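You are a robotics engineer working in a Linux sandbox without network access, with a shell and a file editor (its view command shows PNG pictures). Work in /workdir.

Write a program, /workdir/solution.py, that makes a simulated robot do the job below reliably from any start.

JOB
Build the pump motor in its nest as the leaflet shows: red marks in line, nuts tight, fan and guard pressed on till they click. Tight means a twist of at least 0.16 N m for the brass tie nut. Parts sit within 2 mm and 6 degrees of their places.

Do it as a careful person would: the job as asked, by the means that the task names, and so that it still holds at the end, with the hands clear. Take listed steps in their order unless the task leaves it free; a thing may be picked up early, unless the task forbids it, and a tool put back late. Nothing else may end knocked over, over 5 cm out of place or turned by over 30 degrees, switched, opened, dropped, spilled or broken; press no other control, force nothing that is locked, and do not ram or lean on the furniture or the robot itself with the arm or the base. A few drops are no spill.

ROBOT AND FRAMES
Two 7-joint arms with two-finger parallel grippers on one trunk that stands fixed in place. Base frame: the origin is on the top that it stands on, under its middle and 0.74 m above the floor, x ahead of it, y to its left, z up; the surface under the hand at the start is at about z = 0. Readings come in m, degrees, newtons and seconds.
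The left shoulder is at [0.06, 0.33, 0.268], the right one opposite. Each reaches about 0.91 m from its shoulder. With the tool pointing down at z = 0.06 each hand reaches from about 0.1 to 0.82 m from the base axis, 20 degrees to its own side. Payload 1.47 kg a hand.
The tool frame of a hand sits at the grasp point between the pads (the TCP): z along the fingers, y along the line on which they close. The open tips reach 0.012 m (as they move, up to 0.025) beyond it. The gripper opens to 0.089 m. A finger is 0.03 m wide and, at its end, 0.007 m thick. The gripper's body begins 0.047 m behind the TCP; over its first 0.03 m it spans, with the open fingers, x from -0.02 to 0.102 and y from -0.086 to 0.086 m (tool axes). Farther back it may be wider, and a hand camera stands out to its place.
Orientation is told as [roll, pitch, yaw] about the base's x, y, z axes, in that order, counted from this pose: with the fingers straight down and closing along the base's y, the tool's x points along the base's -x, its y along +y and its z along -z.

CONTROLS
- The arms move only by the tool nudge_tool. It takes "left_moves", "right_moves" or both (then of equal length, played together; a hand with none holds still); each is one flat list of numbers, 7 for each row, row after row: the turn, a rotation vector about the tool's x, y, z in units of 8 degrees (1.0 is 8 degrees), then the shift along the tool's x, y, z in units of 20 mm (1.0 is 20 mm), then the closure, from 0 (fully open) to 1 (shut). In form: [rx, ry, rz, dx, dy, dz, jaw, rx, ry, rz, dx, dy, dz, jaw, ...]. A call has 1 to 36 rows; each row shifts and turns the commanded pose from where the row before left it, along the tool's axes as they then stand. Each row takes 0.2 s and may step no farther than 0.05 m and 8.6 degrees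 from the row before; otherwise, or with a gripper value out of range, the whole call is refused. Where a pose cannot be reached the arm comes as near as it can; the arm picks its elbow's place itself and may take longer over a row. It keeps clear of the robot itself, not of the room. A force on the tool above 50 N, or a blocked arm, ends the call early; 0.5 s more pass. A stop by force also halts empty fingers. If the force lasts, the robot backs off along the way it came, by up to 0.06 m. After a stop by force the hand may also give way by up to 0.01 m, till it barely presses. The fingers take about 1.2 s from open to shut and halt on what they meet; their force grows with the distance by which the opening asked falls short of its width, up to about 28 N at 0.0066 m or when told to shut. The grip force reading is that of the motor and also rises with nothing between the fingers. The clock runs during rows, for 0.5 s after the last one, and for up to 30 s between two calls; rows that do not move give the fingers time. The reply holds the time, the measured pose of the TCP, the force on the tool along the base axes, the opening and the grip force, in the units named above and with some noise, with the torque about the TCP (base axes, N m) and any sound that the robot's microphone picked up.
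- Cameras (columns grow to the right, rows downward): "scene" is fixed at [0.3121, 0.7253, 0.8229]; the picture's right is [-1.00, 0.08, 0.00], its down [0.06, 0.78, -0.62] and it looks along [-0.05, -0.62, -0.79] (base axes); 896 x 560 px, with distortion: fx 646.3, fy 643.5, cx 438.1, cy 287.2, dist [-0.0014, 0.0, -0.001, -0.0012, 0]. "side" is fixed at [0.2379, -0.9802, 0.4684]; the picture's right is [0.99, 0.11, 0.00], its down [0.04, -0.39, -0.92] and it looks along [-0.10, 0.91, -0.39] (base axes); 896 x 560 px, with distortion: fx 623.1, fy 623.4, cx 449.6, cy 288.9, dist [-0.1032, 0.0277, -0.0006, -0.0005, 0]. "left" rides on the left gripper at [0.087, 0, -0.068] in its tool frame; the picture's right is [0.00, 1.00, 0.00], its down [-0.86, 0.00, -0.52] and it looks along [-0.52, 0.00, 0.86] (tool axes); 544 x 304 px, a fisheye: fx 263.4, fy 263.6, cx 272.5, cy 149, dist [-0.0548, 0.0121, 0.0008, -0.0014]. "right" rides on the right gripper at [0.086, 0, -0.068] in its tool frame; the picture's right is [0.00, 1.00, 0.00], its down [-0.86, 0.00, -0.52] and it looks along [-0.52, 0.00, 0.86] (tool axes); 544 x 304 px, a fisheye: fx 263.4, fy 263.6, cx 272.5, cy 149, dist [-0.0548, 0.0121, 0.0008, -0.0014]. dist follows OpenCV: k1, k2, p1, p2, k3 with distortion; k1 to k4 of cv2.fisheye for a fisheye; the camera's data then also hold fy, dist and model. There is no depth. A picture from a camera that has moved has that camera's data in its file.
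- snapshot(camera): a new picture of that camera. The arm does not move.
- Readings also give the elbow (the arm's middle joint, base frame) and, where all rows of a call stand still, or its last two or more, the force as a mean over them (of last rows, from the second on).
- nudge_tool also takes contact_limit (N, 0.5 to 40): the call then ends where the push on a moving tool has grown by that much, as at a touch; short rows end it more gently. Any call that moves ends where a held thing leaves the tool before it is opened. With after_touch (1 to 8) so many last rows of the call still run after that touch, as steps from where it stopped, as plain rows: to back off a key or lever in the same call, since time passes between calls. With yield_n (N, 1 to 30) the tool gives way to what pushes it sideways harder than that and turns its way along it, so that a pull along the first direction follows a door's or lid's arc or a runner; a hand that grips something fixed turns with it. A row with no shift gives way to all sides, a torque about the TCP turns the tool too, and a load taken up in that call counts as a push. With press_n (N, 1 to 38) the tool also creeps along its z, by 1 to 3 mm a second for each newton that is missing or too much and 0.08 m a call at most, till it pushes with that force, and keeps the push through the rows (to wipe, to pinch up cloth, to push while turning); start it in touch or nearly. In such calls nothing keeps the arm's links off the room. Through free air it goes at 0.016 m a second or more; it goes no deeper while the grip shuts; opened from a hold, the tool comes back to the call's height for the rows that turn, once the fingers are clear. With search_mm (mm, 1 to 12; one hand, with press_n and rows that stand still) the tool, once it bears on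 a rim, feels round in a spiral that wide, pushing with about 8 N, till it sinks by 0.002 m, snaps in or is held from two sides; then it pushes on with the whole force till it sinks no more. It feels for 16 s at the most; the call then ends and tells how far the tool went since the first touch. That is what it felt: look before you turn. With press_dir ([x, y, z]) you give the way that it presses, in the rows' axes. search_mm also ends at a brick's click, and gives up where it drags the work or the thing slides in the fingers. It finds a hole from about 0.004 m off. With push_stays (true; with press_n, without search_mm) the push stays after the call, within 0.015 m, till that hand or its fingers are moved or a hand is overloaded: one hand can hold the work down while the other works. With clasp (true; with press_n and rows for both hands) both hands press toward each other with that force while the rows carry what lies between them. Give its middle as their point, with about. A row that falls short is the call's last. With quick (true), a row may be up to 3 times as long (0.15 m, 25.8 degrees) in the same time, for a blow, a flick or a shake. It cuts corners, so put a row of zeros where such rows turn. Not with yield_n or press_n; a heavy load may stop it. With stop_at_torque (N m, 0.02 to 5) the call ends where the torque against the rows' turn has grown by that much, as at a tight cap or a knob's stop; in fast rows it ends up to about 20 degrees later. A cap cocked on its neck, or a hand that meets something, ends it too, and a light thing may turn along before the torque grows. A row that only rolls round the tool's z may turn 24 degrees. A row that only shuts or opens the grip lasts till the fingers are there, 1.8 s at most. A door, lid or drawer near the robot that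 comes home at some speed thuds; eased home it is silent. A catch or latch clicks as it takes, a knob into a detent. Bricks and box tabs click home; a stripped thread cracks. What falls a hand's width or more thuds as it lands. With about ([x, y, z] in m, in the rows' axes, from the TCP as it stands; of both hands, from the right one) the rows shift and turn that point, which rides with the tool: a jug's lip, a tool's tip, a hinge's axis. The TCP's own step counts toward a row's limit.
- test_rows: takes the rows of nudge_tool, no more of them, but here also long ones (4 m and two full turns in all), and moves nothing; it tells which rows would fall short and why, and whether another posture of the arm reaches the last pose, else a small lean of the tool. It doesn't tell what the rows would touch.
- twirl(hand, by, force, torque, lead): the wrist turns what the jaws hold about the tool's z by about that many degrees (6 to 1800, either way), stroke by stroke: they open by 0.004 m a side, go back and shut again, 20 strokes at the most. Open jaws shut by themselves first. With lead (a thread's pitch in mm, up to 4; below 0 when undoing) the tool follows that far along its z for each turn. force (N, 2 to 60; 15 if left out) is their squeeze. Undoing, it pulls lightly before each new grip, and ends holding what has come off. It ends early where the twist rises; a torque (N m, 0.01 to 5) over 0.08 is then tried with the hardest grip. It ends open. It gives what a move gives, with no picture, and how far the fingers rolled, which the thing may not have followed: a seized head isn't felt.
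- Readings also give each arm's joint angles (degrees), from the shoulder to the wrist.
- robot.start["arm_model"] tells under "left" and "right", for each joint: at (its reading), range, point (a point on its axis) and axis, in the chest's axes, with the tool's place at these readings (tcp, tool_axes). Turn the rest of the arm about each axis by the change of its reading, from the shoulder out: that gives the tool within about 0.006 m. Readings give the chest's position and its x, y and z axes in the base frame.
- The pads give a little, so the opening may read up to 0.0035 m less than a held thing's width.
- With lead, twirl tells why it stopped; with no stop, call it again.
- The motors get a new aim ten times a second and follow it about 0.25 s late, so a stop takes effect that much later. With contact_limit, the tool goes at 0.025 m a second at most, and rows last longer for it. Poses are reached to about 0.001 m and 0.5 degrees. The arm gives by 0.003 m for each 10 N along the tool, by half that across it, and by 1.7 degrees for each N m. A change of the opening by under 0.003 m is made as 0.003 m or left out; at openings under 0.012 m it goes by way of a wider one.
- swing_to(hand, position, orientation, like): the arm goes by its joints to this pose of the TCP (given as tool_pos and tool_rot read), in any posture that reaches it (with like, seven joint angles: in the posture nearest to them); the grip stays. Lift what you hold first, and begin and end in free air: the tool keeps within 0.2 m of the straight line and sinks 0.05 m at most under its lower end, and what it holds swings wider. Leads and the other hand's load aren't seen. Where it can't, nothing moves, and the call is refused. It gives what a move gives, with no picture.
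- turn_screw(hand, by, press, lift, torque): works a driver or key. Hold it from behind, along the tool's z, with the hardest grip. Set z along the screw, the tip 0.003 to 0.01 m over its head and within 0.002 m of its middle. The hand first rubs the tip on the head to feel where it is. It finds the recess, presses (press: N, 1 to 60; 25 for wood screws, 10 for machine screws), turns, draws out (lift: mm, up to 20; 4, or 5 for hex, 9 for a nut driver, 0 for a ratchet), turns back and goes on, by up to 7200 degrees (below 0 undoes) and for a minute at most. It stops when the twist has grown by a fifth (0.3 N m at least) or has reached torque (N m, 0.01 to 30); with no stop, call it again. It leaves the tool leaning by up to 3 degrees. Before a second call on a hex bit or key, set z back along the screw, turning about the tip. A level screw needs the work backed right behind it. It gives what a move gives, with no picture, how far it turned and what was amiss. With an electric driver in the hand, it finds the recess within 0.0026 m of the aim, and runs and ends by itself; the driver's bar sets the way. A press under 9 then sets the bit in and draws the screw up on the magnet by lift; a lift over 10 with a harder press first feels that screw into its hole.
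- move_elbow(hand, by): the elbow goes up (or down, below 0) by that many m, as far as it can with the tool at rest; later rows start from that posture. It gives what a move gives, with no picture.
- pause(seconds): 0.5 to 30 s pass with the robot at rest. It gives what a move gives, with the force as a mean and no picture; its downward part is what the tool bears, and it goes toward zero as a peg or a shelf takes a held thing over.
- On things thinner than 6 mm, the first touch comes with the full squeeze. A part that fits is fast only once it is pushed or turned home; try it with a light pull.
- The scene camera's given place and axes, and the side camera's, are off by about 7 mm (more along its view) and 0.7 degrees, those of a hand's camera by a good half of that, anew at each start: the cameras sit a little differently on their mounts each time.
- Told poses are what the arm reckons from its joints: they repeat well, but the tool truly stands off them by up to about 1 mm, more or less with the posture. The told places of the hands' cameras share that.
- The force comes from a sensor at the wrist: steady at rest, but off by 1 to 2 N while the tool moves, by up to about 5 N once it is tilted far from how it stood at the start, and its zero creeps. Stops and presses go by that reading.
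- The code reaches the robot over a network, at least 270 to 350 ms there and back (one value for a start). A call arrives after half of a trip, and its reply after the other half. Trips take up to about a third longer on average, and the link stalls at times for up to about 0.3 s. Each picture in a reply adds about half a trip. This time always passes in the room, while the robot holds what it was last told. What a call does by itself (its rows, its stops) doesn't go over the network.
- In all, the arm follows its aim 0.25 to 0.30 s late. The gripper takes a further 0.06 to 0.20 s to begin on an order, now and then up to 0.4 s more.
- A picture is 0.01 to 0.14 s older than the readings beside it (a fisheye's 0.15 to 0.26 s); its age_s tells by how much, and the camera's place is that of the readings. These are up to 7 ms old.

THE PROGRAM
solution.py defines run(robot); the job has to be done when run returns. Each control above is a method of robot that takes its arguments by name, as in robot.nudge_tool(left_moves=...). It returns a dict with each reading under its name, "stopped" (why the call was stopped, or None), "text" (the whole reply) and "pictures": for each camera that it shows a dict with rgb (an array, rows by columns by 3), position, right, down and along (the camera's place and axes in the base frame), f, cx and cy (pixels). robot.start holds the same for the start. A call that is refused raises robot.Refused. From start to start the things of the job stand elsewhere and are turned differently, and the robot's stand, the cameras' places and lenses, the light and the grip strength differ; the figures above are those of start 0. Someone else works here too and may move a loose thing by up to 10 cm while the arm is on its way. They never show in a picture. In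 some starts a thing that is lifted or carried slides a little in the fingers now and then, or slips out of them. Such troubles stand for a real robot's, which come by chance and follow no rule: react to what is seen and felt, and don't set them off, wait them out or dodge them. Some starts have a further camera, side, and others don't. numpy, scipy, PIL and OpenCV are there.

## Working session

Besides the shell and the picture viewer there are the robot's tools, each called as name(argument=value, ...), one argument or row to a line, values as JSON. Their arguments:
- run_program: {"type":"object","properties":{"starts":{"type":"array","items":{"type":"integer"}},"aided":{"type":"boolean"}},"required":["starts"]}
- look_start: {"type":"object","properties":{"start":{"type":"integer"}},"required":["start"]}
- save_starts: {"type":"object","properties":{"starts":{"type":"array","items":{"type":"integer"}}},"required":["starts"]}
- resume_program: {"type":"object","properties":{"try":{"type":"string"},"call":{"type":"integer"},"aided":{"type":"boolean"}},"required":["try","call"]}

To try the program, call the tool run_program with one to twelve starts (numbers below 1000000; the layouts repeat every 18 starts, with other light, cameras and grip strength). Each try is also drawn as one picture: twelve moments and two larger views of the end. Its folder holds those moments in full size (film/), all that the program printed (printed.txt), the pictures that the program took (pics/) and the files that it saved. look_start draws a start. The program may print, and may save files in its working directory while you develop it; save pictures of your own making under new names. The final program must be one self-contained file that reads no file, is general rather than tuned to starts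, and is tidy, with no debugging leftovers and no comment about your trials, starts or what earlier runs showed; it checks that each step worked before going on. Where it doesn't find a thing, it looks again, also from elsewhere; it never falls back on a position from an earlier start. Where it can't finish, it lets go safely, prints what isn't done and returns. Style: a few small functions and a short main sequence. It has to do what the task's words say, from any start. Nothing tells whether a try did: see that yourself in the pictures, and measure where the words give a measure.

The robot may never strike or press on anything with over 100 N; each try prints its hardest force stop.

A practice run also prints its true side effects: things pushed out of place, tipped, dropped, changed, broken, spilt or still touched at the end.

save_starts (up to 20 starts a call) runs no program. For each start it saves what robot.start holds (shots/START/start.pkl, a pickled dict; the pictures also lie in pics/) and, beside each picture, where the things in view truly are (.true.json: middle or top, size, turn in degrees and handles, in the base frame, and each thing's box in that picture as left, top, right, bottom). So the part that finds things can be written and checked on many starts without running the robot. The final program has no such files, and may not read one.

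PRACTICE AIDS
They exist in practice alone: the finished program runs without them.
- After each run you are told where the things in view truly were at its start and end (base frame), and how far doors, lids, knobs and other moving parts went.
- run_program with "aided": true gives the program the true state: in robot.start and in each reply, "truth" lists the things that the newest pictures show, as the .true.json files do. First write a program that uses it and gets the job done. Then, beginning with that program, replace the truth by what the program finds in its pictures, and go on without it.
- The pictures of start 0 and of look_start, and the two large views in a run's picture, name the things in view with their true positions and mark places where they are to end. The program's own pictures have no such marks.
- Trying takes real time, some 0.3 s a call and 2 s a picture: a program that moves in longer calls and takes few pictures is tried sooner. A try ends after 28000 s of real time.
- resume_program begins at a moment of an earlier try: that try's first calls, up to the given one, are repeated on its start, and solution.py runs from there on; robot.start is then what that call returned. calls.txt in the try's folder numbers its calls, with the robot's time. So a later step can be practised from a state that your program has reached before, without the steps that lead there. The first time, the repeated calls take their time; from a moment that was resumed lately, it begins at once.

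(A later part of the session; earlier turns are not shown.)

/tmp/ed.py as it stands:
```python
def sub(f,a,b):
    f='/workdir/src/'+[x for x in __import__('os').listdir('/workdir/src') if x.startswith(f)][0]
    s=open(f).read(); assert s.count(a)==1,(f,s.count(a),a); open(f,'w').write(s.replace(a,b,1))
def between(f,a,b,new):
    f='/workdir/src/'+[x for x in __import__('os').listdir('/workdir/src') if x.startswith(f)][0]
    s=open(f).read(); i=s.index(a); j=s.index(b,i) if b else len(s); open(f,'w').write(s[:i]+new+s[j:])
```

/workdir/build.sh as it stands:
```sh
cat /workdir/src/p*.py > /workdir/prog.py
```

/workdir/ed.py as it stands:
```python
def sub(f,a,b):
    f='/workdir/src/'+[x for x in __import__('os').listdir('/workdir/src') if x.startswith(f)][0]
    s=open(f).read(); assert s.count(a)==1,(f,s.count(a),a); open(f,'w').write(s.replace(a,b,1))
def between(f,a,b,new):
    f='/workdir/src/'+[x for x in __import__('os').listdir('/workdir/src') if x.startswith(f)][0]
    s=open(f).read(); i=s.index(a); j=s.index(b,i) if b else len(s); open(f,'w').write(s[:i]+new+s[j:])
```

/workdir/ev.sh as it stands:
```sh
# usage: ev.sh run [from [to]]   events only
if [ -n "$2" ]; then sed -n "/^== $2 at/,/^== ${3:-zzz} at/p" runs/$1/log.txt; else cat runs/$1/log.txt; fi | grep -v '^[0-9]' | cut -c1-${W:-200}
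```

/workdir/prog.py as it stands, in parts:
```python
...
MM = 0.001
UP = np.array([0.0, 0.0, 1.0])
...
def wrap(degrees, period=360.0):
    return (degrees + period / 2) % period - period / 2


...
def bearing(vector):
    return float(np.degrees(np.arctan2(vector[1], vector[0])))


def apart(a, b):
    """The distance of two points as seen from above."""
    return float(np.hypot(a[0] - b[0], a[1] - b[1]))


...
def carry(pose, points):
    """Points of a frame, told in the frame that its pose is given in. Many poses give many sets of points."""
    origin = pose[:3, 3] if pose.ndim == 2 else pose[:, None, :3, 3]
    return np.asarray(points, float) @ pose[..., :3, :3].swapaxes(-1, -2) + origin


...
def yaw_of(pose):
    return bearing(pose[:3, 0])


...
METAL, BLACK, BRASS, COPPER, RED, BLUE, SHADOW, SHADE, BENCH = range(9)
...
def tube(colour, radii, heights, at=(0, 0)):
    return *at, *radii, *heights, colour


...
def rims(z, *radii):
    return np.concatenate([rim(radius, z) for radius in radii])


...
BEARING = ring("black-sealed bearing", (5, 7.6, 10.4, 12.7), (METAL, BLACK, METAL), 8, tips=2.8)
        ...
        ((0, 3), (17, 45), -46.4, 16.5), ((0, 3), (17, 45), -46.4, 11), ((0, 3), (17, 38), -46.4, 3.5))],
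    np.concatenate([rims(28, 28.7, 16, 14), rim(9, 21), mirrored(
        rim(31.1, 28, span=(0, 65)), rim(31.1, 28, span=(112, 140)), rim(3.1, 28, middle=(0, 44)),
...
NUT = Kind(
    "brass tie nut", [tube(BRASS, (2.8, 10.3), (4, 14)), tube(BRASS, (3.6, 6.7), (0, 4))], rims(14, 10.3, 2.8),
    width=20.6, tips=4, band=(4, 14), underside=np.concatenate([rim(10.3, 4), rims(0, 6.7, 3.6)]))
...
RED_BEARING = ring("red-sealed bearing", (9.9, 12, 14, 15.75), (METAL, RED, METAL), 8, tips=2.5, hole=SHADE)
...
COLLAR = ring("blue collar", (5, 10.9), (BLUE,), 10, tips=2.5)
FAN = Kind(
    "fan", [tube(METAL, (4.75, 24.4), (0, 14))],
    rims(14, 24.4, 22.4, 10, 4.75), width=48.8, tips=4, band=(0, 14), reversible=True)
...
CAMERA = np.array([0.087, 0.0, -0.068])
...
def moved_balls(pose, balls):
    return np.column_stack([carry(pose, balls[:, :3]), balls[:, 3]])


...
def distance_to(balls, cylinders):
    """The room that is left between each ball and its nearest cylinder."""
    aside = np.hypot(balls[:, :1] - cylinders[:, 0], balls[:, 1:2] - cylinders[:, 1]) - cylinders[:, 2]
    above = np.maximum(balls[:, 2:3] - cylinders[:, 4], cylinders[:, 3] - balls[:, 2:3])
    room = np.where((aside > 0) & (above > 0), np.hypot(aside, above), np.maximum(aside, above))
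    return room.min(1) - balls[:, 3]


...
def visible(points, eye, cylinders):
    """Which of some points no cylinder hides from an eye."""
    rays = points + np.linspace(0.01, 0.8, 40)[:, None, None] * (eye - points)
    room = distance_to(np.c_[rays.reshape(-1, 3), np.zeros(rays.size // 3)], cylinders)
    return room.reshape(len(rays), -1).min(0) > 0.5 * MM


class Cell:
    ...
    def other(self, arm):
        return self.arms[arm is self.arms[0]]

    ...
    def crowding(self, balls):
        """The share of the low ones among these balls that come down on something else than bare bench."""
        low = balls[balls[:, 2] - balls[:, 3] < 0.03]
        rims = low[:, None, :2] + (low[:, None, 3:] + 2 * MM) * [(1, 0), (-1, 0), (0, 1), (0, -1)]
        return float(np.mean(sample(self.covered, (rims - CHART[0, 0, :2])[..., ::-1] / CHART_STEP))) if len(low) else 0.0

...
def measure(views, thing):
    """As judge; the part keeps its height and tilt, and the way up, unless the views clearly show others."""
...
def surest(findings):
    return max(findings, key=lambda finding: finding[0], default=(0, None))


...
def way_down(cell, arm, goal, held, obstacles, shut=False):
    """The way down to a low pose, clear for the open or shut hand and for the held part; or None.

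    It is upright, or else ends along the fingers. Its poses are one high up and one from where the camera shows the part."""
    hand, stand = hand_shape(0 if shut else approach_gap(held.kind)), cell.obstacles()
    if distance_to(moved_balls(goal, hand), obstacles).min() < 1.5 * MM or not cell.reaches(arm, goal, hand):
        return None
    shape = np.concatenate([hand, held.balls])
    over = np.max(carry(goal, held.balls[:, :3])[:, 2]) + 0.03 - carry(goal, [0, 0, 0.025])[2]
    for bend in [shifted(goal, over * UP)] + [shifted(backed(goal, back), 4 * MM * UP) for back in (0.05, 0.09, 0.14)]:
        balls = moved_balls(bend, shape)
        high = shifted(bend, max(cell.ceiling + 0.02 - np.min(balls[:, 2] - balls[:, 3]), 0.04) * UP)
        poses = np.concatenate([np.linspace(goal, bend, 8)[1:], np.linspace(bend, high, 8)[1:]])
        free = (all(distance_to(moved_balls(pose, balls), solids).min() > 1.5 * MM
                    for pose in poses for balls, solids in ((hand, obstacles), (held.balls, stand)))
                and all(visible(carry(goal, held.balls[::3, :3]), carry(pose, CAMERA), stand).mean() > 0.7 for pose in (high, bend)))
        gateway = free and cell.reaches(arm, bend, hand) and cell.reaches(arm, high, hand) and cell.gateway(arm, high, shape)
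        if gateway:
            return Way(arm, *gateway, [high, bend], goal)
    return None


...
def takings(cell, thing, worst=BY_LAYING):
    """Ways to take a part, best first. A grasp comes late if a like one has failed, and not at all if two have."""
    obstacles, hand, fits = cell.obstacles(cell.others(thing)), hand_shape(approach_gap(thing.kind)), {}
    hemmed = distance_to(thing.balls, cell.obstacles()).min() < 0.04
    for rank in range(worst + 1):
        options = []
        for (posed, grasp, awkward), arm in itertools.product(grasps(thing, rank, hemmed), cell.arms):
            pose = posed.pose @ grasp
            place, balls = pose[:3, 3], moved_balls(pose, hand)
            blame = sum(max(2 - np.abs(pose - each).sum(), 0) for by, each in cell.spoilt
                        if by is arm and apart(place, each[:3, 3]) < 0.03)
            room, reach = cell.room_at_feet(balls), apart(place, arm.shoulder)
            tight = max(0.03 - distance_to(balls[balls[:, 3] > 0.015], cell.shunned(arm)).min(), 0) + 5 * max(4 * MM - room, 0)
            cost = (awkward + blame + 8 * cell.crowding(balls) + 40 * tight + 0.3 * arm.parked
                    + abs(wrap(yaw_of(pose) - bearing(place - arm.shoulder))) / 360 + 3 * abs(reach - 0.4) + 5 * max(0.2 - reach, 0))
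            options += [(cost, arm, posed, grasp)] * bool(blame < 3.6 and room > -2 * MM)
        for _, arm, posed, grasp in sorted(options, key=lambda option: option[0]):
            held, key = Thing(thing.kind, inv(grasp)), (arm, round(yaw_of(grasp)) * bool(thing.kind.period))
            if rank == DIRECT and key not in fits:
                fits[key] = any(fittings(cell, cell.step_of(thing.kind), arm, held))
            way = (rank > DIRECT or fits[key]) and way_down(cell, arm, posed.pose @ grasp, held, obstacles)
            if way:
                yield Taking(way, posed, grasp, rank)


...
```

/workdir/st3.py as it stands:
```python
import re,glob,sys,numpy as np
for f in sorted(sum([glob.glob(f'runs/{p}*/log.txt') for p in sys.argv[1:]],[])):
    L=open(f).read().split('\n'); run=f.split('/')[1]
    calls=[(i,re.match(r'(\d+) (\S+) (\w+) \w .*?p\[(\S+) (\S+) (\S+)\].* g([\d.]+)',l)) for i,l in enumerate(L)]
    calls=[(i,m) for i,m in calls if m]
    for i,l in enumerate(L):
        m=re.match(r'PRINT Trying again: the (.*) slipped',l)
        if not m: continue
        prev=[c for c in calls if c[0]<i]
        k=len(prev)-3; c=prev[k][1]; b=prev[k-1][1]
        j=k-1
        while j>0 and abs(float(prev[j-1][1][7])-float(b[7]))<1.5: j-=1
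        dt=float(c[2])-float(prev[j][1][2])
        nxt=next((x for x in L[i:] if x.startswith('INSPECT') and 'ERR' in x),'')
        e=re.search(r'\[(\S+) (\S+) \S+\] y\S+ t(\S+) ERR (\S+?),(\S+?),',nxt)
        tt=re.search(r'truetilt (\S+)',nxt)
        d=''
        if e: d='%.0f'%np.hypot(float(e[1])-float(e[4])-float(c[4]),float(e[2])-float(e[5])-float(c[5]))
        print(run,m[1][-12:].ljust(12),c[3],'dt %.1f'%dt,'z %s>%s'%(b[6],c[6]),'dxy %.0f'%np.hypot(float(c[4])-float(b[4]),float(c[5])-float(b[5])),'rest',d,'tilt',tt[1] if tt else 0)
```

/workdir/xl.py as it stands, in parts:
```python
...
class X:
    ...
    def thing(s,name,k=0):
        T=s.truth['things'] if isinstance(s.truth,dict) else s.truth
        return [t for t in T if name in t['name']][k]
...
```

```bash
cd /workdir && awk 'length>130{print FILENAME": "$0}' src/*.py; (time OMP_NUM_THREADS=1 python off.py 2>&1 | tail -22 | cut -c1-200)
```

```text
src/p3_parts.py:     [tube(METAL, (9, 31), (0, 28))] + [tube(METAL, radii, heights, (x, side * y)) for side in (1, -1) for radii, heights, x, y in (
src/p3_parts.py:         ((0, 10), (16, 28), 0, 32), ((3.1, 10.5), (16, 28), 0, 43.5), ((0, 2), (17, 25), -33, 17.3), ((0, 2), (17, 25), -40, 17.3),
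src/p3z_rec.py:     normals = np.where((reached == near)[..., None], UP, np.dstack([radial / (norm(radial, axis=-1, keepdims=True) + 1e-12), 0 * a]))
src/p6_see.py: BULKY_FIRST = (CRANKCASE, SHIELD, GUARD, STATOR, ROTOR, ROD, ECCENTRIC, SPACER, NUT, NUT, FAN, COLLAR, BEARING, BEARING, RED_BEARING)
src/p6_see.py:     return surest([best] + [measure(views, thing) for thing in [thing for _, thing in found if apart(thing.centre, spot) < 0.025][:4]])
src/p6_see.py:             places = [(aside + more, heading + toward, up) for more in (0, 0.06) for toward in (0, 90, 180, 270) for up in (0, 0.05)]
src/p7_plan.py:                 and all(visible(carry(goal, held.balls[::3, :3]), carry(pose, CAMERA), stand).mean() > 0.7 for pose in (high, bend)))
src/p7_plan.py:                     + abs(wrap(yaw_of(pose) - bearing(place - arm.shoulder))) / 360 + 3 * abs(reach - 0.4) + 5 * max(0.2 - reach, 0))
src/p7_plan.py:     own, other, nest = (norm(spots[:, :2] - point[:2], axis=1) for point in (arm.shoulder, cell.other(arm).shoulder, cell.nest[:3, 3]))
0 18s {'swing': 139, 'nudge': 335} || bad14 | shi:l bea:l sta:l rot:l spa:l*1/-20s40 spa:l cra:r nut:l nut:l*1/-25b21s120 nut:l bea:rs40 ecc:r bea:rs40 rod:rs80 col:r fan:r gua:l*1/-10s40 gua:l
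1 17s {'swing': 108, 'nudge': 299} |X| bad3 | shi:r bea:r sta:r rot:r*1/-15s40 rot:r spa:rs40 cra:rs40 nut:r nut:r bea:r ecc:r bea:r rod:r col:r fan:l gua:l
2 20s {'swing': 123, 'nudge': 326} || bad8 bea:l*1/-20s40 cra:l | shi:l bea:l sta:l rot:l*1/0 rot:l spa:l cra:l nut:l nut:l bea:l ecc:l bea:l rod:l col:r fan:l gua:l
3 24s {'swing': 125, 'nudge': 346} X|| bad19 | shi:l bea:l sta:l rot:l spa:l cra:r nut:l nut:l*1/-20s40 nut:l bea:l ecc:l*1/-20s40 ecc:l bea:l*1/-10s40 bea:l rod:l*1/10b9s40 rod:lb8s120 col:l fan:l gu
4 23s {'swing': 173, 'nudge': 352} || bad10 ecc:l*1/1 | shi:l bea:l sta:rs40 rot:l spa:l*1/-15s40 spa:l cra:r nut:r nut:r bea:l ecc:l bea:l rod:r col:r*1/-20s40 col:r fan:l gua:l*1/-10 gua:l
5 28s {'swing': 133, 'nudge': 311} || bad8 bea:l*1/-10 | shi:l bea:l sta:l rot:l spa:l cra:l nut:l nut:ls40 bea:l ecc:ls40 bea:l rod:l col:l fan:l gua:l
6 18s {'swing': 142, 'nudge': 328} || bad3 | shi:r bea:r sta:r rot:r spa:l cra:l*1/-5b4s40 cra:l nut:r nut:r bea:r ecc:r*1/-10s40 ecc:r bea:l*1/20b31s40 bea:l rod:r col:ls40 fan:l gua:l
7 23s {'swing': 149, 'nudge': 327} || bad10 ecc:r*1/-41 | shi:l bea:l sta:l rot:r*1/-5b4 rot:r spa:l cra:r nut:ls40 nut:r bea:r ecc:r bea:r rod:r col:r*1/-20b17s40 col:r fan:l gua:l
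8 16s {'swing': 131, 'nudge': 315} || bad5 | shi:r*1/-5s40 shi:r bea:r sta:r rot:l spa:l cra:r nut:r nut:r*1/-15s40 nut:r bea:r ecc:r bea:l rod:r col:rs40 fan:rs40 gua:l
9 18s {'swing': 134, 'nudge': 313} |X| bad0 | shi:r bea:r*1/-20b31s40 bea:r sta:l rot:l spa:l cra:l nut:r nut:r bea:l*1/-10 bea:l ecc:l bea:l rod:r col:r fan:rs40 gua:r
10 27s {'swing': 136, 'nudge': 325} || bad5 | shi:r bea:r sta:l rot:l spa:r*1/-15 spa:r cra:r nut:r nut:r bea:l*1/20b31s40 bea:l ecc:r bea:rs80 rod:r col:r fan:r*1/-20b17s40 fan:r gua:r
11 21s {'swing': 149, 'nudge': 388} X|XX| bad32 | shi:l*1/-5 shi:l bea:r sta:l rot:l spa:l*1/-20 spa:l cra:l nut:l nut:l*1/-20s40 nut:l bea:l ecc:l*1/-10 ecc:l bea:l rod:l col:l fan:l gua:l*1/-10 gua:
12 16s {'swing': 121, 'nudge': 312} |X| bad11 | shi:l bea:l sta:l*1/-15s40 sta:l rot:l spa:l cra:r*1/-5s40 cra:r nut:rs80 nut:r bea:r ecc:r bea:r rod:r col:r fan:r gua:r
13 43s {'swing': 166, 'nudge': 334} || bad7 nut:r*1/-20b17s40 | shi:l bea:l sta:l rot:l spa:l*1/-20s40 spa:l cra:l nut:l nut:l bea:l ecc:l PUSHr>[-143.    5.] PUSHl>[-194.  -13.] bea:l rod:r col:l fan
14 31s {'swing': 151, 'nudge': 346} X|X| bad16 | shi:l*1/-10s40 shi:l PUSHl>[ -1. 251.] bea:l*1/-25s40 bea:l sta:l*1/-10 sta:l rot:l spa:l cra:l nut:rs40 nut:r bea:l ecc:l bea:l rod:rs40 col:r fan:rs4
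15 32s {'swing': 139, 'nudge': 390} XX|X| bad56 ecc:r*1/-20s40 | shi:r bea:r sta:r rot:r spa:r cra:r nut:r nut:r*1/-15s40 nut:r bea:r*1/-10s40 bea:r ecc:r bea:r rod:rs40 col:r*1/-10s40 col:r fan:rs120
16 39s {'swing': 165, 'nudge': 375} || bad10 ecc:l*1/0 | shi:r bea:r sta:r*1/10b24s40 sta:r rot:r*1/10 rot:r spa:l*1/20b48s120 spa:l cra:r nut:r nut:r bea:r ecc:r bea:r rod:r col:r fan:r*1/-10s40 fan:
Trying again: the red-sealed bearing had to be pushed into the open.
Trying again: the red-sealed bearing had to be pushed into the open.
Trying again: the black-sealed bearing had to be pushed into the open.
17 16s {'swing': 142, 'nudge': 337} || bad0 | shi:r*1/-10b24 shi:r bea:r sta:r rot:r spa:r cra:l*1/-5s40 cra:l nut:l*1/-10b9s40 nut:l nut:l bea:r*1/20b31s40 bea:r ecc:r bea:r rod:r col:r fan:l gua:l
real	3m35.404s
user	6m53.553s
sys	0m0.876s
```

```bash
cd /workdir && cat > e3.py <<'E'
from ed import *
between('p3_parts','    [tube(METAL, (9, 31), (0, 28))] +','    np.concatenate([rims(28, 28.7','''    [tube(METAL, (9, 31), (0, 28))]
    + [tube(METAL, radii, heights, (x, side * y)) for side in (1, -1) for radii, heights, x, y in (
        ((0, 10), (16, 28), 0, 32), ((3.1, 10.5), (16, 28), 0, 43.5),
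        ((0, 2), (17, 25), -33, 17.3), ((0, 2), (17, 25), -40, 17.3),
        ((0, 3), (17, 45), -46.4, 16.5), ((0, 3), (17, 45), -46.4, 11), ((0, 3), (17, 38), -46.4, 3.5))],
''')
sub('p3z','''    normals = np.where((reached == near)[..., None], UP, np.dstack([radial / (norm(radial, axis=-1, keepdims=True) + 1e-12), 0 * a]))
''','''    outward = np.dstack([radial / (norm(radial, axis=-1, keepdims=True) + 1e-12), 0 * a])
    normals = np.where((reached == near)[..., None], UP, outward)
''')
sub('p6_','''SPACER, NUT, NUT, FAN, COLLAR, BEARING, BEARING, RED_BEARING)''','''SPACER, NUT, NUT, FAN, COLLAR,
               BEARING, BEARING, RED_BEARING)''')
sub('p6_','''    return surest([best] + [measure(views, thing) for thing in [thing for _, thing in found if apart(thing.centre, spot) < 0.025][:4]])
''','''    there = [thing for _, thing in found if apart(thing.centre, spot) < 0.025]
    return surest([best] + [measure(views, thing) for thing in there[:4]])
''')
sub('p6_','''            places = [(aside + more, heading + toward, up) for more in (0, 0.06) for toward in (0, 90, 180, 270) for up in (0, 0.05)]
''','''            places = list(itertools.product((aside, aside + 0.06), heading + np.arange(0, 360, 90), (0, 0.05)))
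''')
sub('p7_','''        free = (all(distance_to(moved_balls(pose, balls), solids).min() > 1.5 * MM
                    for pose in poses for balls, solids in ((hand, obstacles), (held.balls, stand)))
                and all(visible(carry(goal, held.balls[::3, :3]), carry(pose, CAMERA), stand).mean() > 0.7 for pose in (high, bend)))
''','''        free = (all(distance_to(moved_balls(pose, balls), solids).min() > 1.5 * MM
                    for pose in poses for balls, solids in ((hand, obstacles), (held.balls, stand)))
                and all(visible(skin, carry(pose, CAMERA), stand).mean() > 0.7 for pose in (high, bend)))
''')
sub('p7_','''    shape = np.concatenate([hand, held.balls])
''','''    shape, skin = np.concatenate([hand, held.balls]), carry(goal, held.balls[::3, :3])
''')
sub('p7_','''            cost = (awkward + blame + 8 * cell.crowding(balls) + 40 * tight + 0.3 * arm.parked
                    + abs(wrap(yaw_of(pose) - bearing(place - arm.shoulder))) / 360 + 3 * abs(reach - 0.4) + 5 * max(0.2 - reach, 0))
''','''            twist = abs(wrap(yaw_of(pose) - bearing(place - arm.shoulder)))
            strain = twist / 360 + 3 * abs(reach - 0.4) + 5 * max(0.2 - reach, 0)
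            cost = awkward + blame + strain + 8 * cell.crowding(balls) + 40 * tight + 0.3 * arm.parked
''')
sub('p7_','''    own, other, nest = (norm(spots[:, :2] - point[:2], axis=1) for point in (arm.shoulder, cell.other(arm).shoulder, cell.nest[:3, 3]))
''','''    own, other, nest = (norm(spots[:, :2] - point[:2], axis=1)
                        for point in (arm.shoulder, cell.other(arm).shoulder, cell.nest[:3, 3]))
''')
E
python e3.py && sh build.sh && awk 'length>130' prog.py | wc -l; python -m pyflakes prog.py 2>&1 | head; sed -i 's/^CAP=.*/CAP=560/' dev.py; cat solution.py; python smoke.py 179 600 stub 2>&1 | tail -3; head -c 600 runs/031_start166/calls.txt; ls runs/031_start166 runs/031_start166/pics | head -20
```

```text
0
python3.13: No module named pyflakes
import sys; sys.path.insert(0,'/workdir')
import wrap
def run(robot): wrap.main(robot,soft=('seated',))
built
1 4.5 s swing_to
2 6.8 s swing_to
3 10.3 s swing_to
4 13.6 s swing_to
5 14.7 s nudge_tool
6 15.0 s snapshot
7 17.1 s swing_to
8 18.3 s nudge_tool
9 18.7 s snapshot
10 22.1 s swing_to
11 23.2 s nudge_tool
12 23.6 s snapshot
13 25.5 s swing_to
14 26.6 s nudge_tool
15 27.1 s snapshot
16 30.5 s swing_to
17 31.6 s nudge_tool
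18 32.0 s snapshot
19 34.1 s swing_to
20 35.2 s nudge_tool
21 35.5 s snapshot
22 41.8 s swing_to
23 44.3 s swing_to
24 47.3 s swing_to
25 50.6 s swing_to
26 52.9 s swing_to
27 54.0 s nudge_tool
28 54.4 s snapshot
29 57.9 s swing_to
30 59.0 s nudge_tool
31 59.4 s snapshot
32 62.runs/031_start166:
calls.txt
film
film.png
log.txt
my
pics
printed.txt
solution.py

runs/031_start166/pics:
000_left.json
000_left.png
000_right.json
000_right.png
000_scene.json
000_scene.png
000_side.json
000_side.png
008_left.json
```

run_program(
  starts=[179,180],
  aided=true,
)

```text
start 179: the program ran to its end; ended at 562 s after 296 calls; force stops 0; side effects: none; picture: runs/032_start179/film.png
truly, at the start (base frame, m): end shield middle [0.124, 0.022, 0.039], turned 117.0 degrees; black-sealed bearing middle [0.052, 0.19, 0.004], turned 51.0 degrees; black-sealed bearing middle [0.423, 0.048, 0.004], turned -170.0 degrees; small stator middle [0.191, 0.159, 0.023], turned -48.0 degrees; small rotor middle [0.432, -0.09, 0.053], turned -91.0 degrees; brass spacer middle [0.221, 0.09, 0.008], turned -46.0 degrees; flanged crankcase middle [0.123, -0.199, 0.023], turned -11.0 degrees; weighted eccentric middle [0.244, -0.464, 0.008], turned 44.0 degrees; red-sealed bearing middle [0.388, -0.436, 0.004], turned 141.0 degrees; piston rod middle [0.366, -0.34, 0.01], turned -152.0 degrees; blue collar middle [0.395, -0.247, 0.005], turned -2.0 degrees; brass tie nut middle [0.314, -0.169, 0.007], turned 115.0 degrees; brass tie nut middle [0.207, -0.309, 0.007], turned 61.0 degrees; white fan middle [0.371, 0.205, 0.007], turned -129.0 degrees; four-legged guard middle [0.409, 0.34, 0.033], turned 114.0 degrees; pump motor leaflet middle [0.604, -0.073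, 0.133], turned -92.0 degrees
truly, at the end (base frame, m): end shield middle [0.254, -0.059, 0.049], turned 90.0 degrees; black-sealed bearing middle [0.0, 0.219, 0.004], turned 65.0 degrees; black-sealed bearing middle [0.423, 0.048, 0.004], turned -170.0 degrees; small stator middle [0.191, 0.159, 0.023], turned -48.0 degrees; small rotor middle [0.432, -0.09, 0.053], turned -91.0 degrees; brass spacer middle [0.221, 0.09, 0.008], turned -46.0 degrees; flanged crankcase middle [0.123, -0.199, 0.023], turned -11.0 degrees; weighted eccentric middle [0.244, -0.464, 0.008], turned 44.0 degrees; red-sealed bearing middle [0.388, -0.436, 0.004], turned 141.0 degrees; piston rod middle [0.366, -0.34, 0.01], turned -152.0 degrees; blue collar middle [0.395, -0.247, 0.005], turned -2.0 degrees; brass tie nut middle [0.314, -0.169, 0.007], turned 115.0 degrees; brass tie nut middle [0.207, -0.309, 0.007], turned 61.0 degrees; white fan middle [0.371, 0.205, 0.007], turned -129.0 degrees; four-legged guard middle [0.409, 0.34, 0.033], turned 114.0 degrees
Trying again: the black-sealed bearing slipped out of the fingers.

start 180: the program ran to its end; ended at 564 s after 286 calls; force stops 0; side effects: none; picture: runs/032_start180/film.png
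truly, at the start (base frame, m): end shield middle [0.269, 0.192, 0.039], turned -180.0 degrees; black-sealed bearing middle [0.226, 0.32, 0.004], turned -42.0 degrees; black-sealed bearing middle [0.314, 0.334, 0.004], turned 141.0 degrees; small stator middle [0.408, 0.412, 0.023], turned -8.0 degrees; small rotor middle [0.349, 0.119, 0.053], turned 116.0 degrees; brass spacer middle [0.168, 0.384, 0.008], turned -127.0 degrees; flanged crankcase middle [0.106, 0.085, 0.023], turned -82.0 degrees; weighted eccentric middle [0.264, -0.411, 0.008], turned 167.0 degrees; red-sealed bearing middle [0.235, -0.261, 0.004], turned 129.0 degrees; piston rod middle [0.178, -0.459, 0.01], turned -143.0 degrees; blue collar middle [0.327, -0.168, 0.005], turned -54.0 degrees; brass tie nut middle [0.134, -0.105, 0.007], turned -85.0 degrees; white fan middle [0.38, -0.003, 0.007], turned -35.0 degrees; four-legged guard middle [0.116, 0.196, 0.033], turned 159.0 degrees; pump motor leaflet middle [0.595, 0.134, 0.133], turned -77.0 degrees
truly, at the end (base frame, m): end shield middle [0.255, 0.041, 0.049], turned -90.0 degrees; black-sealed bearing middle [0.255, 0.041, 0.025], turned -105.0 degrees; black-sealed bearing middle [0.314, 0.334, 0.004], turned 141.0 degrees; small stator middle [0.408, 0.412, 0.023], turned -8.0 degrees; small rotor middle [0.349, 0.119, 0.053], turned 116.0 degrees; brass spacer middle [0.168, 0.384, 0.008], turned -127.0 degrees; flanged crankcase middle [0.106, 0.085, 0.023], turned -82.0 degrees; weighted eccentric middle [0.264, -0.411, 0.008], turned 167.0 degrees; red-sealed bearing middle [0.235, -0.261, 0.004], turned 129.0 degrees; piston rod middle [0.178, -0.459, 0.01], turned -143.0 degrees; blue collar middle [0.327, -0.168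, 0.005], turned -54.0 degrees; brass tie nut middle [0.031, -0.24, 0.007], turned -6.0 degrees; brass tie nut middle [0.134, -0.105, 0.007], turned -85.0 degrees; white fan middle [0.38, -0.003, 0.007], turned -35.0 degrees; four-legged guard middle [0.116, 0.196, 0.033], turned 159.0 degrees
Trying again: the end shield slipped out of the fingers.
Trying again: the black-sealed bearing slipped out of the fingers.
```

```bash
cd /workdir && for s in 179 180; do echo == $s; W=130 sh ev.sh 032_start$s | grep -v -E "INSPECT|LOCATED" | head -40; done; n=$(grep -n "^TAKEN" runs/032_start180/log.txt | sed -n 2p | cut -d: -f1); sed -n "$((n)),$((n+14))p" runs/032_start180/log.txt | cut -c1-170;  n=$(grep -n "^TAKEN" runs/032_start179/log.txt | sed -n 1p | cut -d: -f1); sed -n "$((n)),$((n+14))p" runs/032_start179/log.txt | cut -c1-170; python st3.py 032
```

```text
== 179
nest [ 0.255 -0.06 ] 0 leaflet [ 0.606 -0.075] -1
CAL 6 [ 0.2552 -0.0599] -0.2 0.82
CAL 6 [ 0.255  -0.0601] 0.3 0.8
== stock at call 42 cpu 12
- swing_to REFUSED it found no way there; nothing moved {'position': [0.052, 0.132, 0.152], 'like': [91.059, -5.877, 0.0, 144.632,
- swing_to REFUSED it found no way there; nothing moved {'position': [0.052, 0.132, 0.192], 'like': [91.107, -10.633, 0.0, 141.822
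- swing_to REFUSED it found no way there; nothing moved {'position': [0.102, 0.132, 0.152], 'like': [84.617, -5.506, 0.0, 144.16, 
== s0 at call 146 cpu 81
OVER shiel right rank 1 lean -10 heading 27 crowd 0.0
CONFIRM 1.27 shiel [125.0 22.1 0.2] y118 t0 ERR 1.0,0.1,0.2 y0.9
CONFIRM 1.28 shiel [124.9 22.5 0.4] y118 t0 ERR 0.9,0.5,0.4 y0.5
TAKEN right shiel [146.2 33.4 182.9] y118 t0 ERR 0.2,0.4,0.9 y0.6
OVER shiel right rank 0 lean 0 heading 26 crowd 0.0
CONFIRM 1.40 shiel [398.9 -170.1 0.3] y115 t0 ERR -0.1,-0.1,0.3 y0.1
CONFIRM 1.38 shiel [399.3 -170.0 0.9] y115 t0 ERR 0.3,0.0,0.9 y0.1
TAKEN right shiel [399.1 -170.3 140.4] y115 t0 ERR 2.1,0.7,1.4 y0.1
MOTOR 0.78 [0.2 0.6] 0.2
MOTOR 0.40 [0.8 0.1] -0.2
HOME [255.9 -59.7  42.2]
MOTOR 0.67 [0.2 0.3] 0.0
SEATED shiel True TRUE shiel -0.7,-1.5 z10 y180 t0
== s1 at call 205 cpu 84
- swing_to REFUSED it found no way there; nothing moved {'position': [0.077, 0.112, 0.206], 'like': [83.855, -13.822, 0.0, 140.761
OVER black right rank 1 lean -10 heading -150 crowd 0.0
CONFIRM 1.71 black [52.1 189.9 0.1] y-0 t0 ERR 0.1,-0.1,0.1
CONFIRM 1.72 black [52.0 189.9 0.0] y0 t0 ERR 0.0,-0.1,0.0
PRINT Trying again: the black-sealed bearing slipped out of the fingers.
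CAPPED
== 180
nest [0.25  0.035] 0 leaflet [0.597 0.135] 14
CAL 6 [0.2551 0.0398] -0.3 0.83
CAL 6 [0.2551 0.0399] 0.1 0.83
== stock at call 44 cpu 11
- swing_to REFUSED it found no way there; nothing moved {'position': [0.36, -0.33, 0.38], 'like': [0.017, -33.254, 0.0, 122.051, 0
- swing_to REFUSED it found no way there; nothing moved {'position': [0.342, -0.227, 0.38], 'like': [20.017, -33.254, 0.0, 122.051
- swing_to REFUSED it found no way there; nothing moved {'position': [0.36, -0.33, 0.38], 'like': [0.017, -33.254, 0.0, 122.051, 0
- swing_to REFUSED it found no way there; nothing moved {'position': [0.342, -0.227, 0.38], 'like': [20.017, -33.254, 0.0, 122.051
- swing_to REFUSED it found no way there; nothing moved {'position': [0.29, -0.137, 0.38], 'like': [40.017, -33.254, 0.0, 122.051,
- swing_to REFUSED it found no way there; nothing moved {'position': [0.36, -0.33, 0.38], 'like': [0.017, -33.254, 0.0, 122.051, 0
== s0 at call 144 cpu 77
OVER shiel left rank 0 lean 0 heading -90 crowd 0.0
CONFIRM 1.30 shiel [269.1 191.6 -0.4] y0 t0 ERR 0.1,-0.4,-0.4 y0.3
CONFIRM 1.27 shiel [269.1 191.5 -0.1] y0 t0 ERR 0.1,-0.5,-0.1 y0.3
PRINT Trying again: the end shield slipped out of the fingers.
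OVER shiel left rank 0 lean 0 heading -90 crowd 0.05
CONFIRM 1.31 shiel [271.9 191.1 -0.3] y-0 t0 ERR -0.1,-0.9,-0.3 y-0.1
CONFIRM 1.28 shiel [271.9 191.0 -0.0] y-0 t0 ERR -0.1,-1.0,-0.0 y-0.1
TAKEN left shiel [272.2 192.4 141.1] y-0 t0 ERR 0.2,-0.6,0.1 y-0.2
MOTOR 0.79 [ 0.  -0.3] -0.2
MOTOR 0.46 [0. 0.] 0.0
HOME [256.   39.4  41.6]
MOTOR 0.68 [ 0.2 -0.4] -0.3
SEATED shiel True TRUE shiel 0.7,-0.2 z10 y0 t0
== s1 at call 202 cpu 80
OVER black right rank 0 lean 0 heading 60 crowd 0.0
CONFIRM 1.89 black [226.9 320.6 0.0] y-0 t0 ERR 0.9,0.6,0.0
CONFIRM 1.67 black [226.6 320.7 0.4] y-0 t0 ERR 0.6,0.7,0.4
TAKEN right black [268.4 316.5 133.4] y-0 t0 ERR 0.4,0.5,0.4
MOTOR 0.73 [-0.4 -0.5] 0.2
MOTOR 0.51 [-0.1 -0.7] 0.2
HOME [255.1  39.1  48.5]
PRINT Trying again: the black-sealed bearing slipped out of the fingers.
CAPPED
TAKEN right black [268.4 316.5 133.4] y-0 t0 ERR 0.4,0.5,0.4
223 test every row is in reach
224 460.9 nudge r  p[269.2 316.6 218.5] r[-0.1 -0.1 -120.1] F[-1.3 0.9 0.2] g25.1 q[60 52 29 46 -22 87 20] 
225 462.7 swing r  p[268.9 316.6 221.0] r[0.1 0.0 -120.4] F[-0.9 0.6 0.8] g25.1 q[72 49 0 46 0 85 13] 
226 468.5 nudge r  p[210.4 40.2 219.2] r[-0.2 -0.1 179.3] F[-0.9 0.9 0.7] g25.1  
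227 469.8 swing r  p[210.1 40.1 220.0] r[-0.1 -0.1 179.4] F[-1.3 1.0 0.4] g25.1 q[67 -13 1 132 0 61 68] 
228 471.5 nudge r  p[211.7 39.9 158.4] r[0.3 0.2 179.9] F[-1.0 1.0 0.7] g25.1  
229 472.6 swing r  p[210.7 40.7 158.7] r[0.0 -0.2 179.4] F[-1.2 0.8 0.6] g25.1 q[66 -8 2 138 1 50 68] 
230 test every row is in reach
231 474.1 nudge r  p[210.7 40.6 158.7] r[0.0 -0.2 179.4] F[-1.06 0.85 0.61] g25.1  
232 snap right lineblack
233 477.3 nudge r contact=10 p[255.4 39.3 159.0] r[-0.1 0.5 179.9] F[-1.2 0.8 0.5] g25.1  
234 479.2 nudge r contact=10 p[256.0 39.7 136.2] r[0.0 -0.2 179.4] F[-1.3 0.9 0.7] g25.1  
235 480.4 nudge r  p[256.0 39.8 136.5] r[0.0 -0.2 179.4] F[-1.2 0.89 0.7] g25.1  
236 snap right lineblack
TAKEN right shiel [146.2 33.4 182.9] y118 t0 ERR 0.2,0.4,0.9 y0.6
161 test every row is in reach
162 353.3 nudge r  p[412.5 -162.8 171.8] r[0.3 -9.8 -154.5] F[-0.2 0.2 -0.9] g62.1 q[41 -4 -16 129 -1 64 1] 
163 354.7 swing r  p[412.8 -163.5 171.6] r[0.0 -10.1 -154.9] F[0.0 0.1 -0.7] g62.1 q[24 -4 1 129 0 65 0] 
164 test every row is in reach
165 356.1 nudge r  p[412.9 -163.6 171.6] r[0.0 -10.1 -154.9] F[-0.07 0.13 -0.73] g62.1  
166 snap right asideshiel
167 359.2 nudge r contact=10 p[413.1 -163.8 131.5] r[0.0 -10.1 -154.9] F[0.0 0.0 -0.6] g62.1  
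168 363.5 nudge r contact=10 p[411.8 -164.5 48.7] r[0.0 -10.2 -154.4] F[-0.1 0.3 -0.5] g62.1  
169 368.0 nudge r contact=3 p[412.3 -164.1 35.4] r[0.3 -10.4 -154.9] F[-0.8 -0.4 0.5] g62.1  stopped in row 18 (right hand): the force on the tool changed by as much as w
170 369.5 nudge r  p[412.4 -164.0 35.3] r[0.3 -10.4 -154.9] F[-0.3 -0.14 0.61] g78.4  
171 371.8 nudge r  p[412.8 -164.8 131.1] r[-0.1 -10.5 -154.9] F[-0.2 -0.3 0.3] g78.4  
172 373.2 nudge r  p[413.5 -162.9 171.5] r[-0.1 -10.5 -154.9] F[-0.1 -0.1 0.6] g78.4  
173 test every row is in reach
174 375.0 swing r  p[400.0 -170.1 171.8] r[0.1 0.0 -154.6] F[0.3 0.2 0.3] g78.4 q[23 -14 2 141 0 53 0] 
032_start179 aled bearing nudge dt 6.0 z 210.7>210.8 dxy 41 rest 93 tilt 0
032_start180 end shield   nudge dt 2.4 z 31.5>121.4 dxy 0 rest 3 tilt 0
032_start180 aled bearing nudge dt 36.4 z 58.3>52.9 dxy 1 rest 2 tilt 0
```

```bash
cd /workdir && n=$(grep -n "^HOME" runs/032_start180/log.txt | sed -n 2p | cut -d: -f1); sed -n "$((n)),$((n+50))p" runs/032_start180/log.txt | grep -v -E "snap|swing|test" | cut -c1-250; n=$(grep -n "slipped" runs/032_start179/log.txt | sed -n 1p | cut -d: -f1); sed -n "$((n-9)),$((n+40))p" runs/032_start179/log.txt | grep -v -E "snap|test" | cut -c1-200
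```

```text
HOME [255.1  39.1  48.5]
237 485.5 nudge r contact=4 p[254.5 39.8 59.1] r[0.0 -0.2 179.4] F[-1.01 1.02 0.52] g25.1  
238 487.0 nudge r contact=4 p[255.2 39.1 58.3] r[0.0 -0.2 179.9] F[-1.16 0.84 0.56] g25.1  
239 489.4 nudge r contact=4 p[255.7 39.5 52.9] r[0.2 0.2 179.9] F[-1.3 0.8 1.1] g0.0  stopped in row 7 (right hand): the force on the tool changed by as much as was asked; the commanded pose now lies on the row's line, as far along as the tool got
240 491.5 nudge r  p[255.7 39.5 52.9] r[0.2 0.2 179.9] F[-1.16 0.76 0.83] g0.0  
241 493.2 nudge r  p[255.6 39.6 52.9] r[0.2 0.2 179.9] F[-1.25 0.69 1.49] g30.7  
PRINT Trying again: the black-sealed bearing slipped out of the fingers.
242 495.3 nudge r  p[255.5 38.7 136.9] r[0.1 0.3 179.9] F[-0.7 1.1 1.0] g30.7  
243 496.6 nudge r  p[255.6 39.0 158.5] r[0.2 0.3 179.9] F[-1.1 0.6 0.6] g30.7  
244 498.1 nudge r  p[210.2 40.6 158.1] r[0.2 0.3 180.0] F[-1.0 0.9 0.6] g30.7  
246 501.7 nudge r  p[226.6 -11.1 192.4] r[0.1 19.8 -120.0] F[-1.63 1.92 0.67] g30.7  
INSPECT black [0.256 0.039] 0.14 black [153.9 50.6 -0.0] y0 t0 ERR -101.1,9.6,-21.0
249 507.1 nudge r  p[170.5 -3.4 247.0] r[-0.1 25.1 -119.9] F[-1.59 2.11 0.58] g30.7  
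252 512.0 nudge r  p[287.5 -54.2 152.9] r[0.0 20.1 -120.0] F[-1.53 2.0 0.64] g30.7  
257 520.9 nudge r  p[109.8 7.9 167.2] r[0.1 7.9 -119.9] F[-1.35 1.03 0.77] g30.7  
260 524.4 nudge r  p[259.8 -78.3 166.8] r[0.0 7.8 -119.9] F[-1.32 1.08 0.68] g30.7  
INSPECT black [ 0.317 -0.003] 0.24 black [192.4 -2.8 12.7] y-96 t90 ERR -62.6,-43.8,-8.3
263 529.0 nudge r  p[389.8 -3.8 247.9] r[0.1 24.9 -120.1] F[-1.6 1.97 0.64] g30.7  
266 535.5 nudge r  p[340.5 158.0 152.7] r[0.1 20.0 -120.2] F[-1.54 1.66 0.68] g30.7  
269 540.3 nudge r  p[273.6 238.5 167.1] r[0.0 7.8 -120.0] F[-1.29 1.01 0.74] g30.7  
272 543.5 nudge r  p[424.1 151.5 166.7] r[0.0 7.8 -120.0] F[-1.35 0.95 0.83] g30.7  
INSPECT black [0.37  0.209] 0.93 black [361.4 214.8 12.7] y84 t90 ERR 47.4,-119.2,12.7
275 548.8 nudge r  p[234.9 -58.3 152.6] r[0.2 20.1 -120.0] F[-1.59 1.68 0.69] g30.7  
INSPECT black [ 0.264 -0.007] 0.00 
278 556.5 nudge r  p[220.5 -223.0 247.6] r[0.0 25.0 -60.0] F[-2.36 0.36 0.39] g30.7  
CAPPED
CONFIRM 1.72 black [52.0 189.9 0.0] y0 t0 ERR 0.0,-0.1,0.0
269 515.6 nudge r contact=5 p[55.4 192.1 38.0] r[0.0 -9.9 30.0] F[0.9 0.3 0.3] g41.6  
270 517.3 nudge r contact=5 p[57.8 192.2 29.0] r[0.0 -9.9 30.0] F[0.8 0.2 0.2] g41.6  
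271 519.2 nudge r  p[57.5 192.4 29.3] r[0.1 -9.9 30.0] F[0.79 0.4 0.47] g25.5  
272 522.0 nudge r  p[35.3 180.5 170.8] r[0.1 -9.9 30.0] F[0.7 0.7 -0.4] g25.5  
273 523.5 nudge r  p[35.3 180.7 210.7] r[0.1 -9.9 30.0] F[0.0 0.7 -0.1] g25.5  
274 525.2 nudge r  p[57.8 146.6 210.8] r[0.1 -9.9 30.0] F[0.4 0.6 0.2] g0.0  heard: thud | stopped in row 3 (right hand): the held thing left the tool; the commanded pose is now the measured one
275 527.3 nudge r  p[57.8 146.7 210.7] r[0.1 -9.9 30.0] F[0.61 0.67 0.25] g0.0  
276 529.0 nudge r  p[57.8 146.7 210.7] r[0.1 -9.9 30.0] F[0.64 0.68 0.24] g30.8  
PRINT Trying again: the black-sealed bearing slipped out of the fingers.
277 530.4 swing r  p[57.6 147.0 270.3] r[0.1 -9.9 30.0] F[0.5 0.3 0.1] g30.8 q[85 -4 9 115 -9 64 -112] 
278 533.7 swing r  p[52.8 84.6 270.0] r[0.1 20.1 -90.0] F[0.3 0.5 0.6] g30.8 q[89 -27 2 142 1 44 0] 
279 535.2 swing r  p[52.7 85.6 152.1] r[0.2 20.0 -89.9] F[0.6 0.7 0.3] g30.8 q[87 -15 4 154 1 21 0] 
280 536.3 nudge r  p[52.1 85.1 152.6] r[0.2 20.1 -89.9] F[0.56 0.71 0.63] g30.8  
INSPECT black [0.053 0.144] 1.59 black [-0.4 219.5 0.0] y0 t0 ERR -0.4,0.5,0.0
LOCATED black [-0.4 219.5 0.0] y0 t0 ERR -0.4,0.5,0.0
282 541.1 nudge l  p[23.7 749.3 379.8] r[-0.1 0.0 -85.0] F[0.16 0.61 -0.02] g41.6  
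283 543.6 swing r  p[446.3 -114.2 219.8] r[-0.2 13.4 -151.6] F[0.9 0.7 0.1] g30.8 q[27 -14 2 137 1 43 0] 
284 546.6 swing r  p[434.7 -569.5 297.1] r[0.0 6.7 146.9] F[0.4 0.6 0.3] g30.8 q[-33 -12 0 120 0 65 0] 
285 549.6 swing r  p[23.8 -748.6 380.1] r[0.2 0.1 85.0] F[0.7 0.3 0.3] g30.8 q[-91 -11 -3 103 -1 87 1] 
287 552.7 swing l  p[364.7 463.4 370.9] r[0.1 -7.0 -156.9] F[0.4 0.7 -0.2] g41.6 q[-20 -21 -3 114 -1 95 0] 
288 555.1 swing l  p[225.7 149.1 353.4] r[0.0 -13.5 131.2] F[0.4 0.5 -0.1] g41.6 q[47 -33 0 124 0 102 -1] 
289 557.5 swing l  p[-17.6 188.1 329.8] r[0.0 -20.0 60.1] F[0.1 0.5 0.0] g41.6 q[115 -45 2 135 1 110 -3] 
290 559.1 swing l  p[-17.7 188.2 163.4] r[-0.1 -20.2 60.0] F[0.1 0.6 0.0] g41.6 q[116 -43 3 162 1 82 -2] 
CAPPED
```

```bash
cd /workdir && n=$(grep -n "spacer slipped" runs/031_start173/log.txt | sed -n 1p | cut -d: -f1); sed -n "$((n-12)),$((n))p" runs/031_start173/log.txt | cut -c1-200;  n=$(grep -n "nut slipped" runs/027_start153/log.txt | sed -n 1p | cut -d: -f1); sed -n "$((n-12)),$((n))p" runs/027_start153/log.txt | cut -c1-200; grep -h -A5 "^HOME" runs/031_*/log.txt | grep -E "press_n|search" | wc -l;  grep -h "^HOME" runs/031_*/log.txt | wc -l
```

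```text
TAKEN left space [-37.3 242.2 93.2] y0 t0 ERR 0.7,1.2,0.2
397 test left hand would fall short: row 3, 4, 5, 6, 7, 8, 9, 10, 11, 12 (row 3: the arm would meet the robot's body; short by 0.011 m and 2.0 degrees; another posture of the arm reaches the last pose
398 test left hand would fall short: row 3, 4, 5, 6, 7, 8, 9 (row 3: the arm would meet the robot's body; short by 0.011 m and 2.0 degrees; another posture of the arm reaches the last pose)
399 817.6 swing l  p[0.2 172.6 361.7] r[0.1 -0.1 4.5] F[-0.1 -0.3 -0.6] g15.7 q[109 -60 1 138 1 102 -66] 
400 820.1 swing l  p[108.2 154.6 408.6] r[0.2 0.0 113.1] F[0.2 -0.6 -0.5] g15.7 q[72 -53 1 127 1 106 6] 
401 822.4 swing l  p[318.5 71.8 124.5] r[0.1 -20.4 134.8] F[-0.1 -1.0 -0.7] g15.7 q[47 4 -2 128 0 68 0] 
402 test every row is in reach
403 823.9 nudge l  p[318.2 71.7 124.9] r[0.1 -20.4 134.8] F[-0.14 -0.95 -0.82] g15.7  
404 snap left asidespace
405 826.7 nudge l contact=10 p[318.1 71.8 94.6] r[0.1 -20.4 134.8] F[0.1 -0.9 -0.6] g0.0  stopped in row 7 (left hand): the held thing left the tool; the commanded pose is now the measured one
406 828.8 nudge l  p[318.1 71.8 94.5] r[0.1 -20.4 134.8] F[0.07 -0.73 -0.62] g0.0  
407 830.6 nudge l  p[318.1 71.8 94.5] r[0.1 -20.4 134.8] F[0.18 -0.74 -0.6] g22.1  
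PRINT Trying again: the brass spacer slipped out of the fingers.
521 test every row is in reach
522 1076.6 swing r  p[419.4 -129.5 124.0] r[-0.2 0.0 -150.8] F[-1.9 1.1 -7.6] g20.3 q[33 -2 -4 138 0 44 0] 
523 test every row is in reach
524 1078.1 nudge r  p[419.7 -129.8 124.1] r[-0.1 -0.1 -150.9] F[-1.84 0.78 -7.57] g20.3  
525 snap right asidenut
526 1080.2 nudge r contact=10 p[422.8 -130.5 121.9] r[-0.1 0.3 -151.1] F[-1.6 0.1 -5.7] g20.3  stopped in row 4 (right hand): the force on the tool changed by as much as was asked; the commanded pose 
PRINT Trying again: the right hand was held up on its way down.
527 1081.2 nudge r  p[419.4 -129.7 124.5] r[0.1 0.4 -151.1] F[-1.1 -0.6 -6.5] g20.3  
528 test every row is in reach
529 1083.2 swing r  p[426.3 -42.0 133.3] r[-0.3 0.5 -141.6] F[0.6 -0.5 0.9] g0.0 q[36 6 2 127 0 47 0] stopped (right hand): the held thing left the tool; the commanded pose is now the measured one
530 1085.2 nudge r  p[424.7 -43.8 131.6] r[-0.3 0.2 -141.7] F[1.39 -1.41 1.13] g0.0  
531 1087.0 nudge r  p[424.5 -43.0 131.9] r[-0.3 0.3 -141.7] F[1.16 -1.16 1.33] g26.8  
PRINT Trying again: the brass tie nut slipped out of the fingers.
16
154
```

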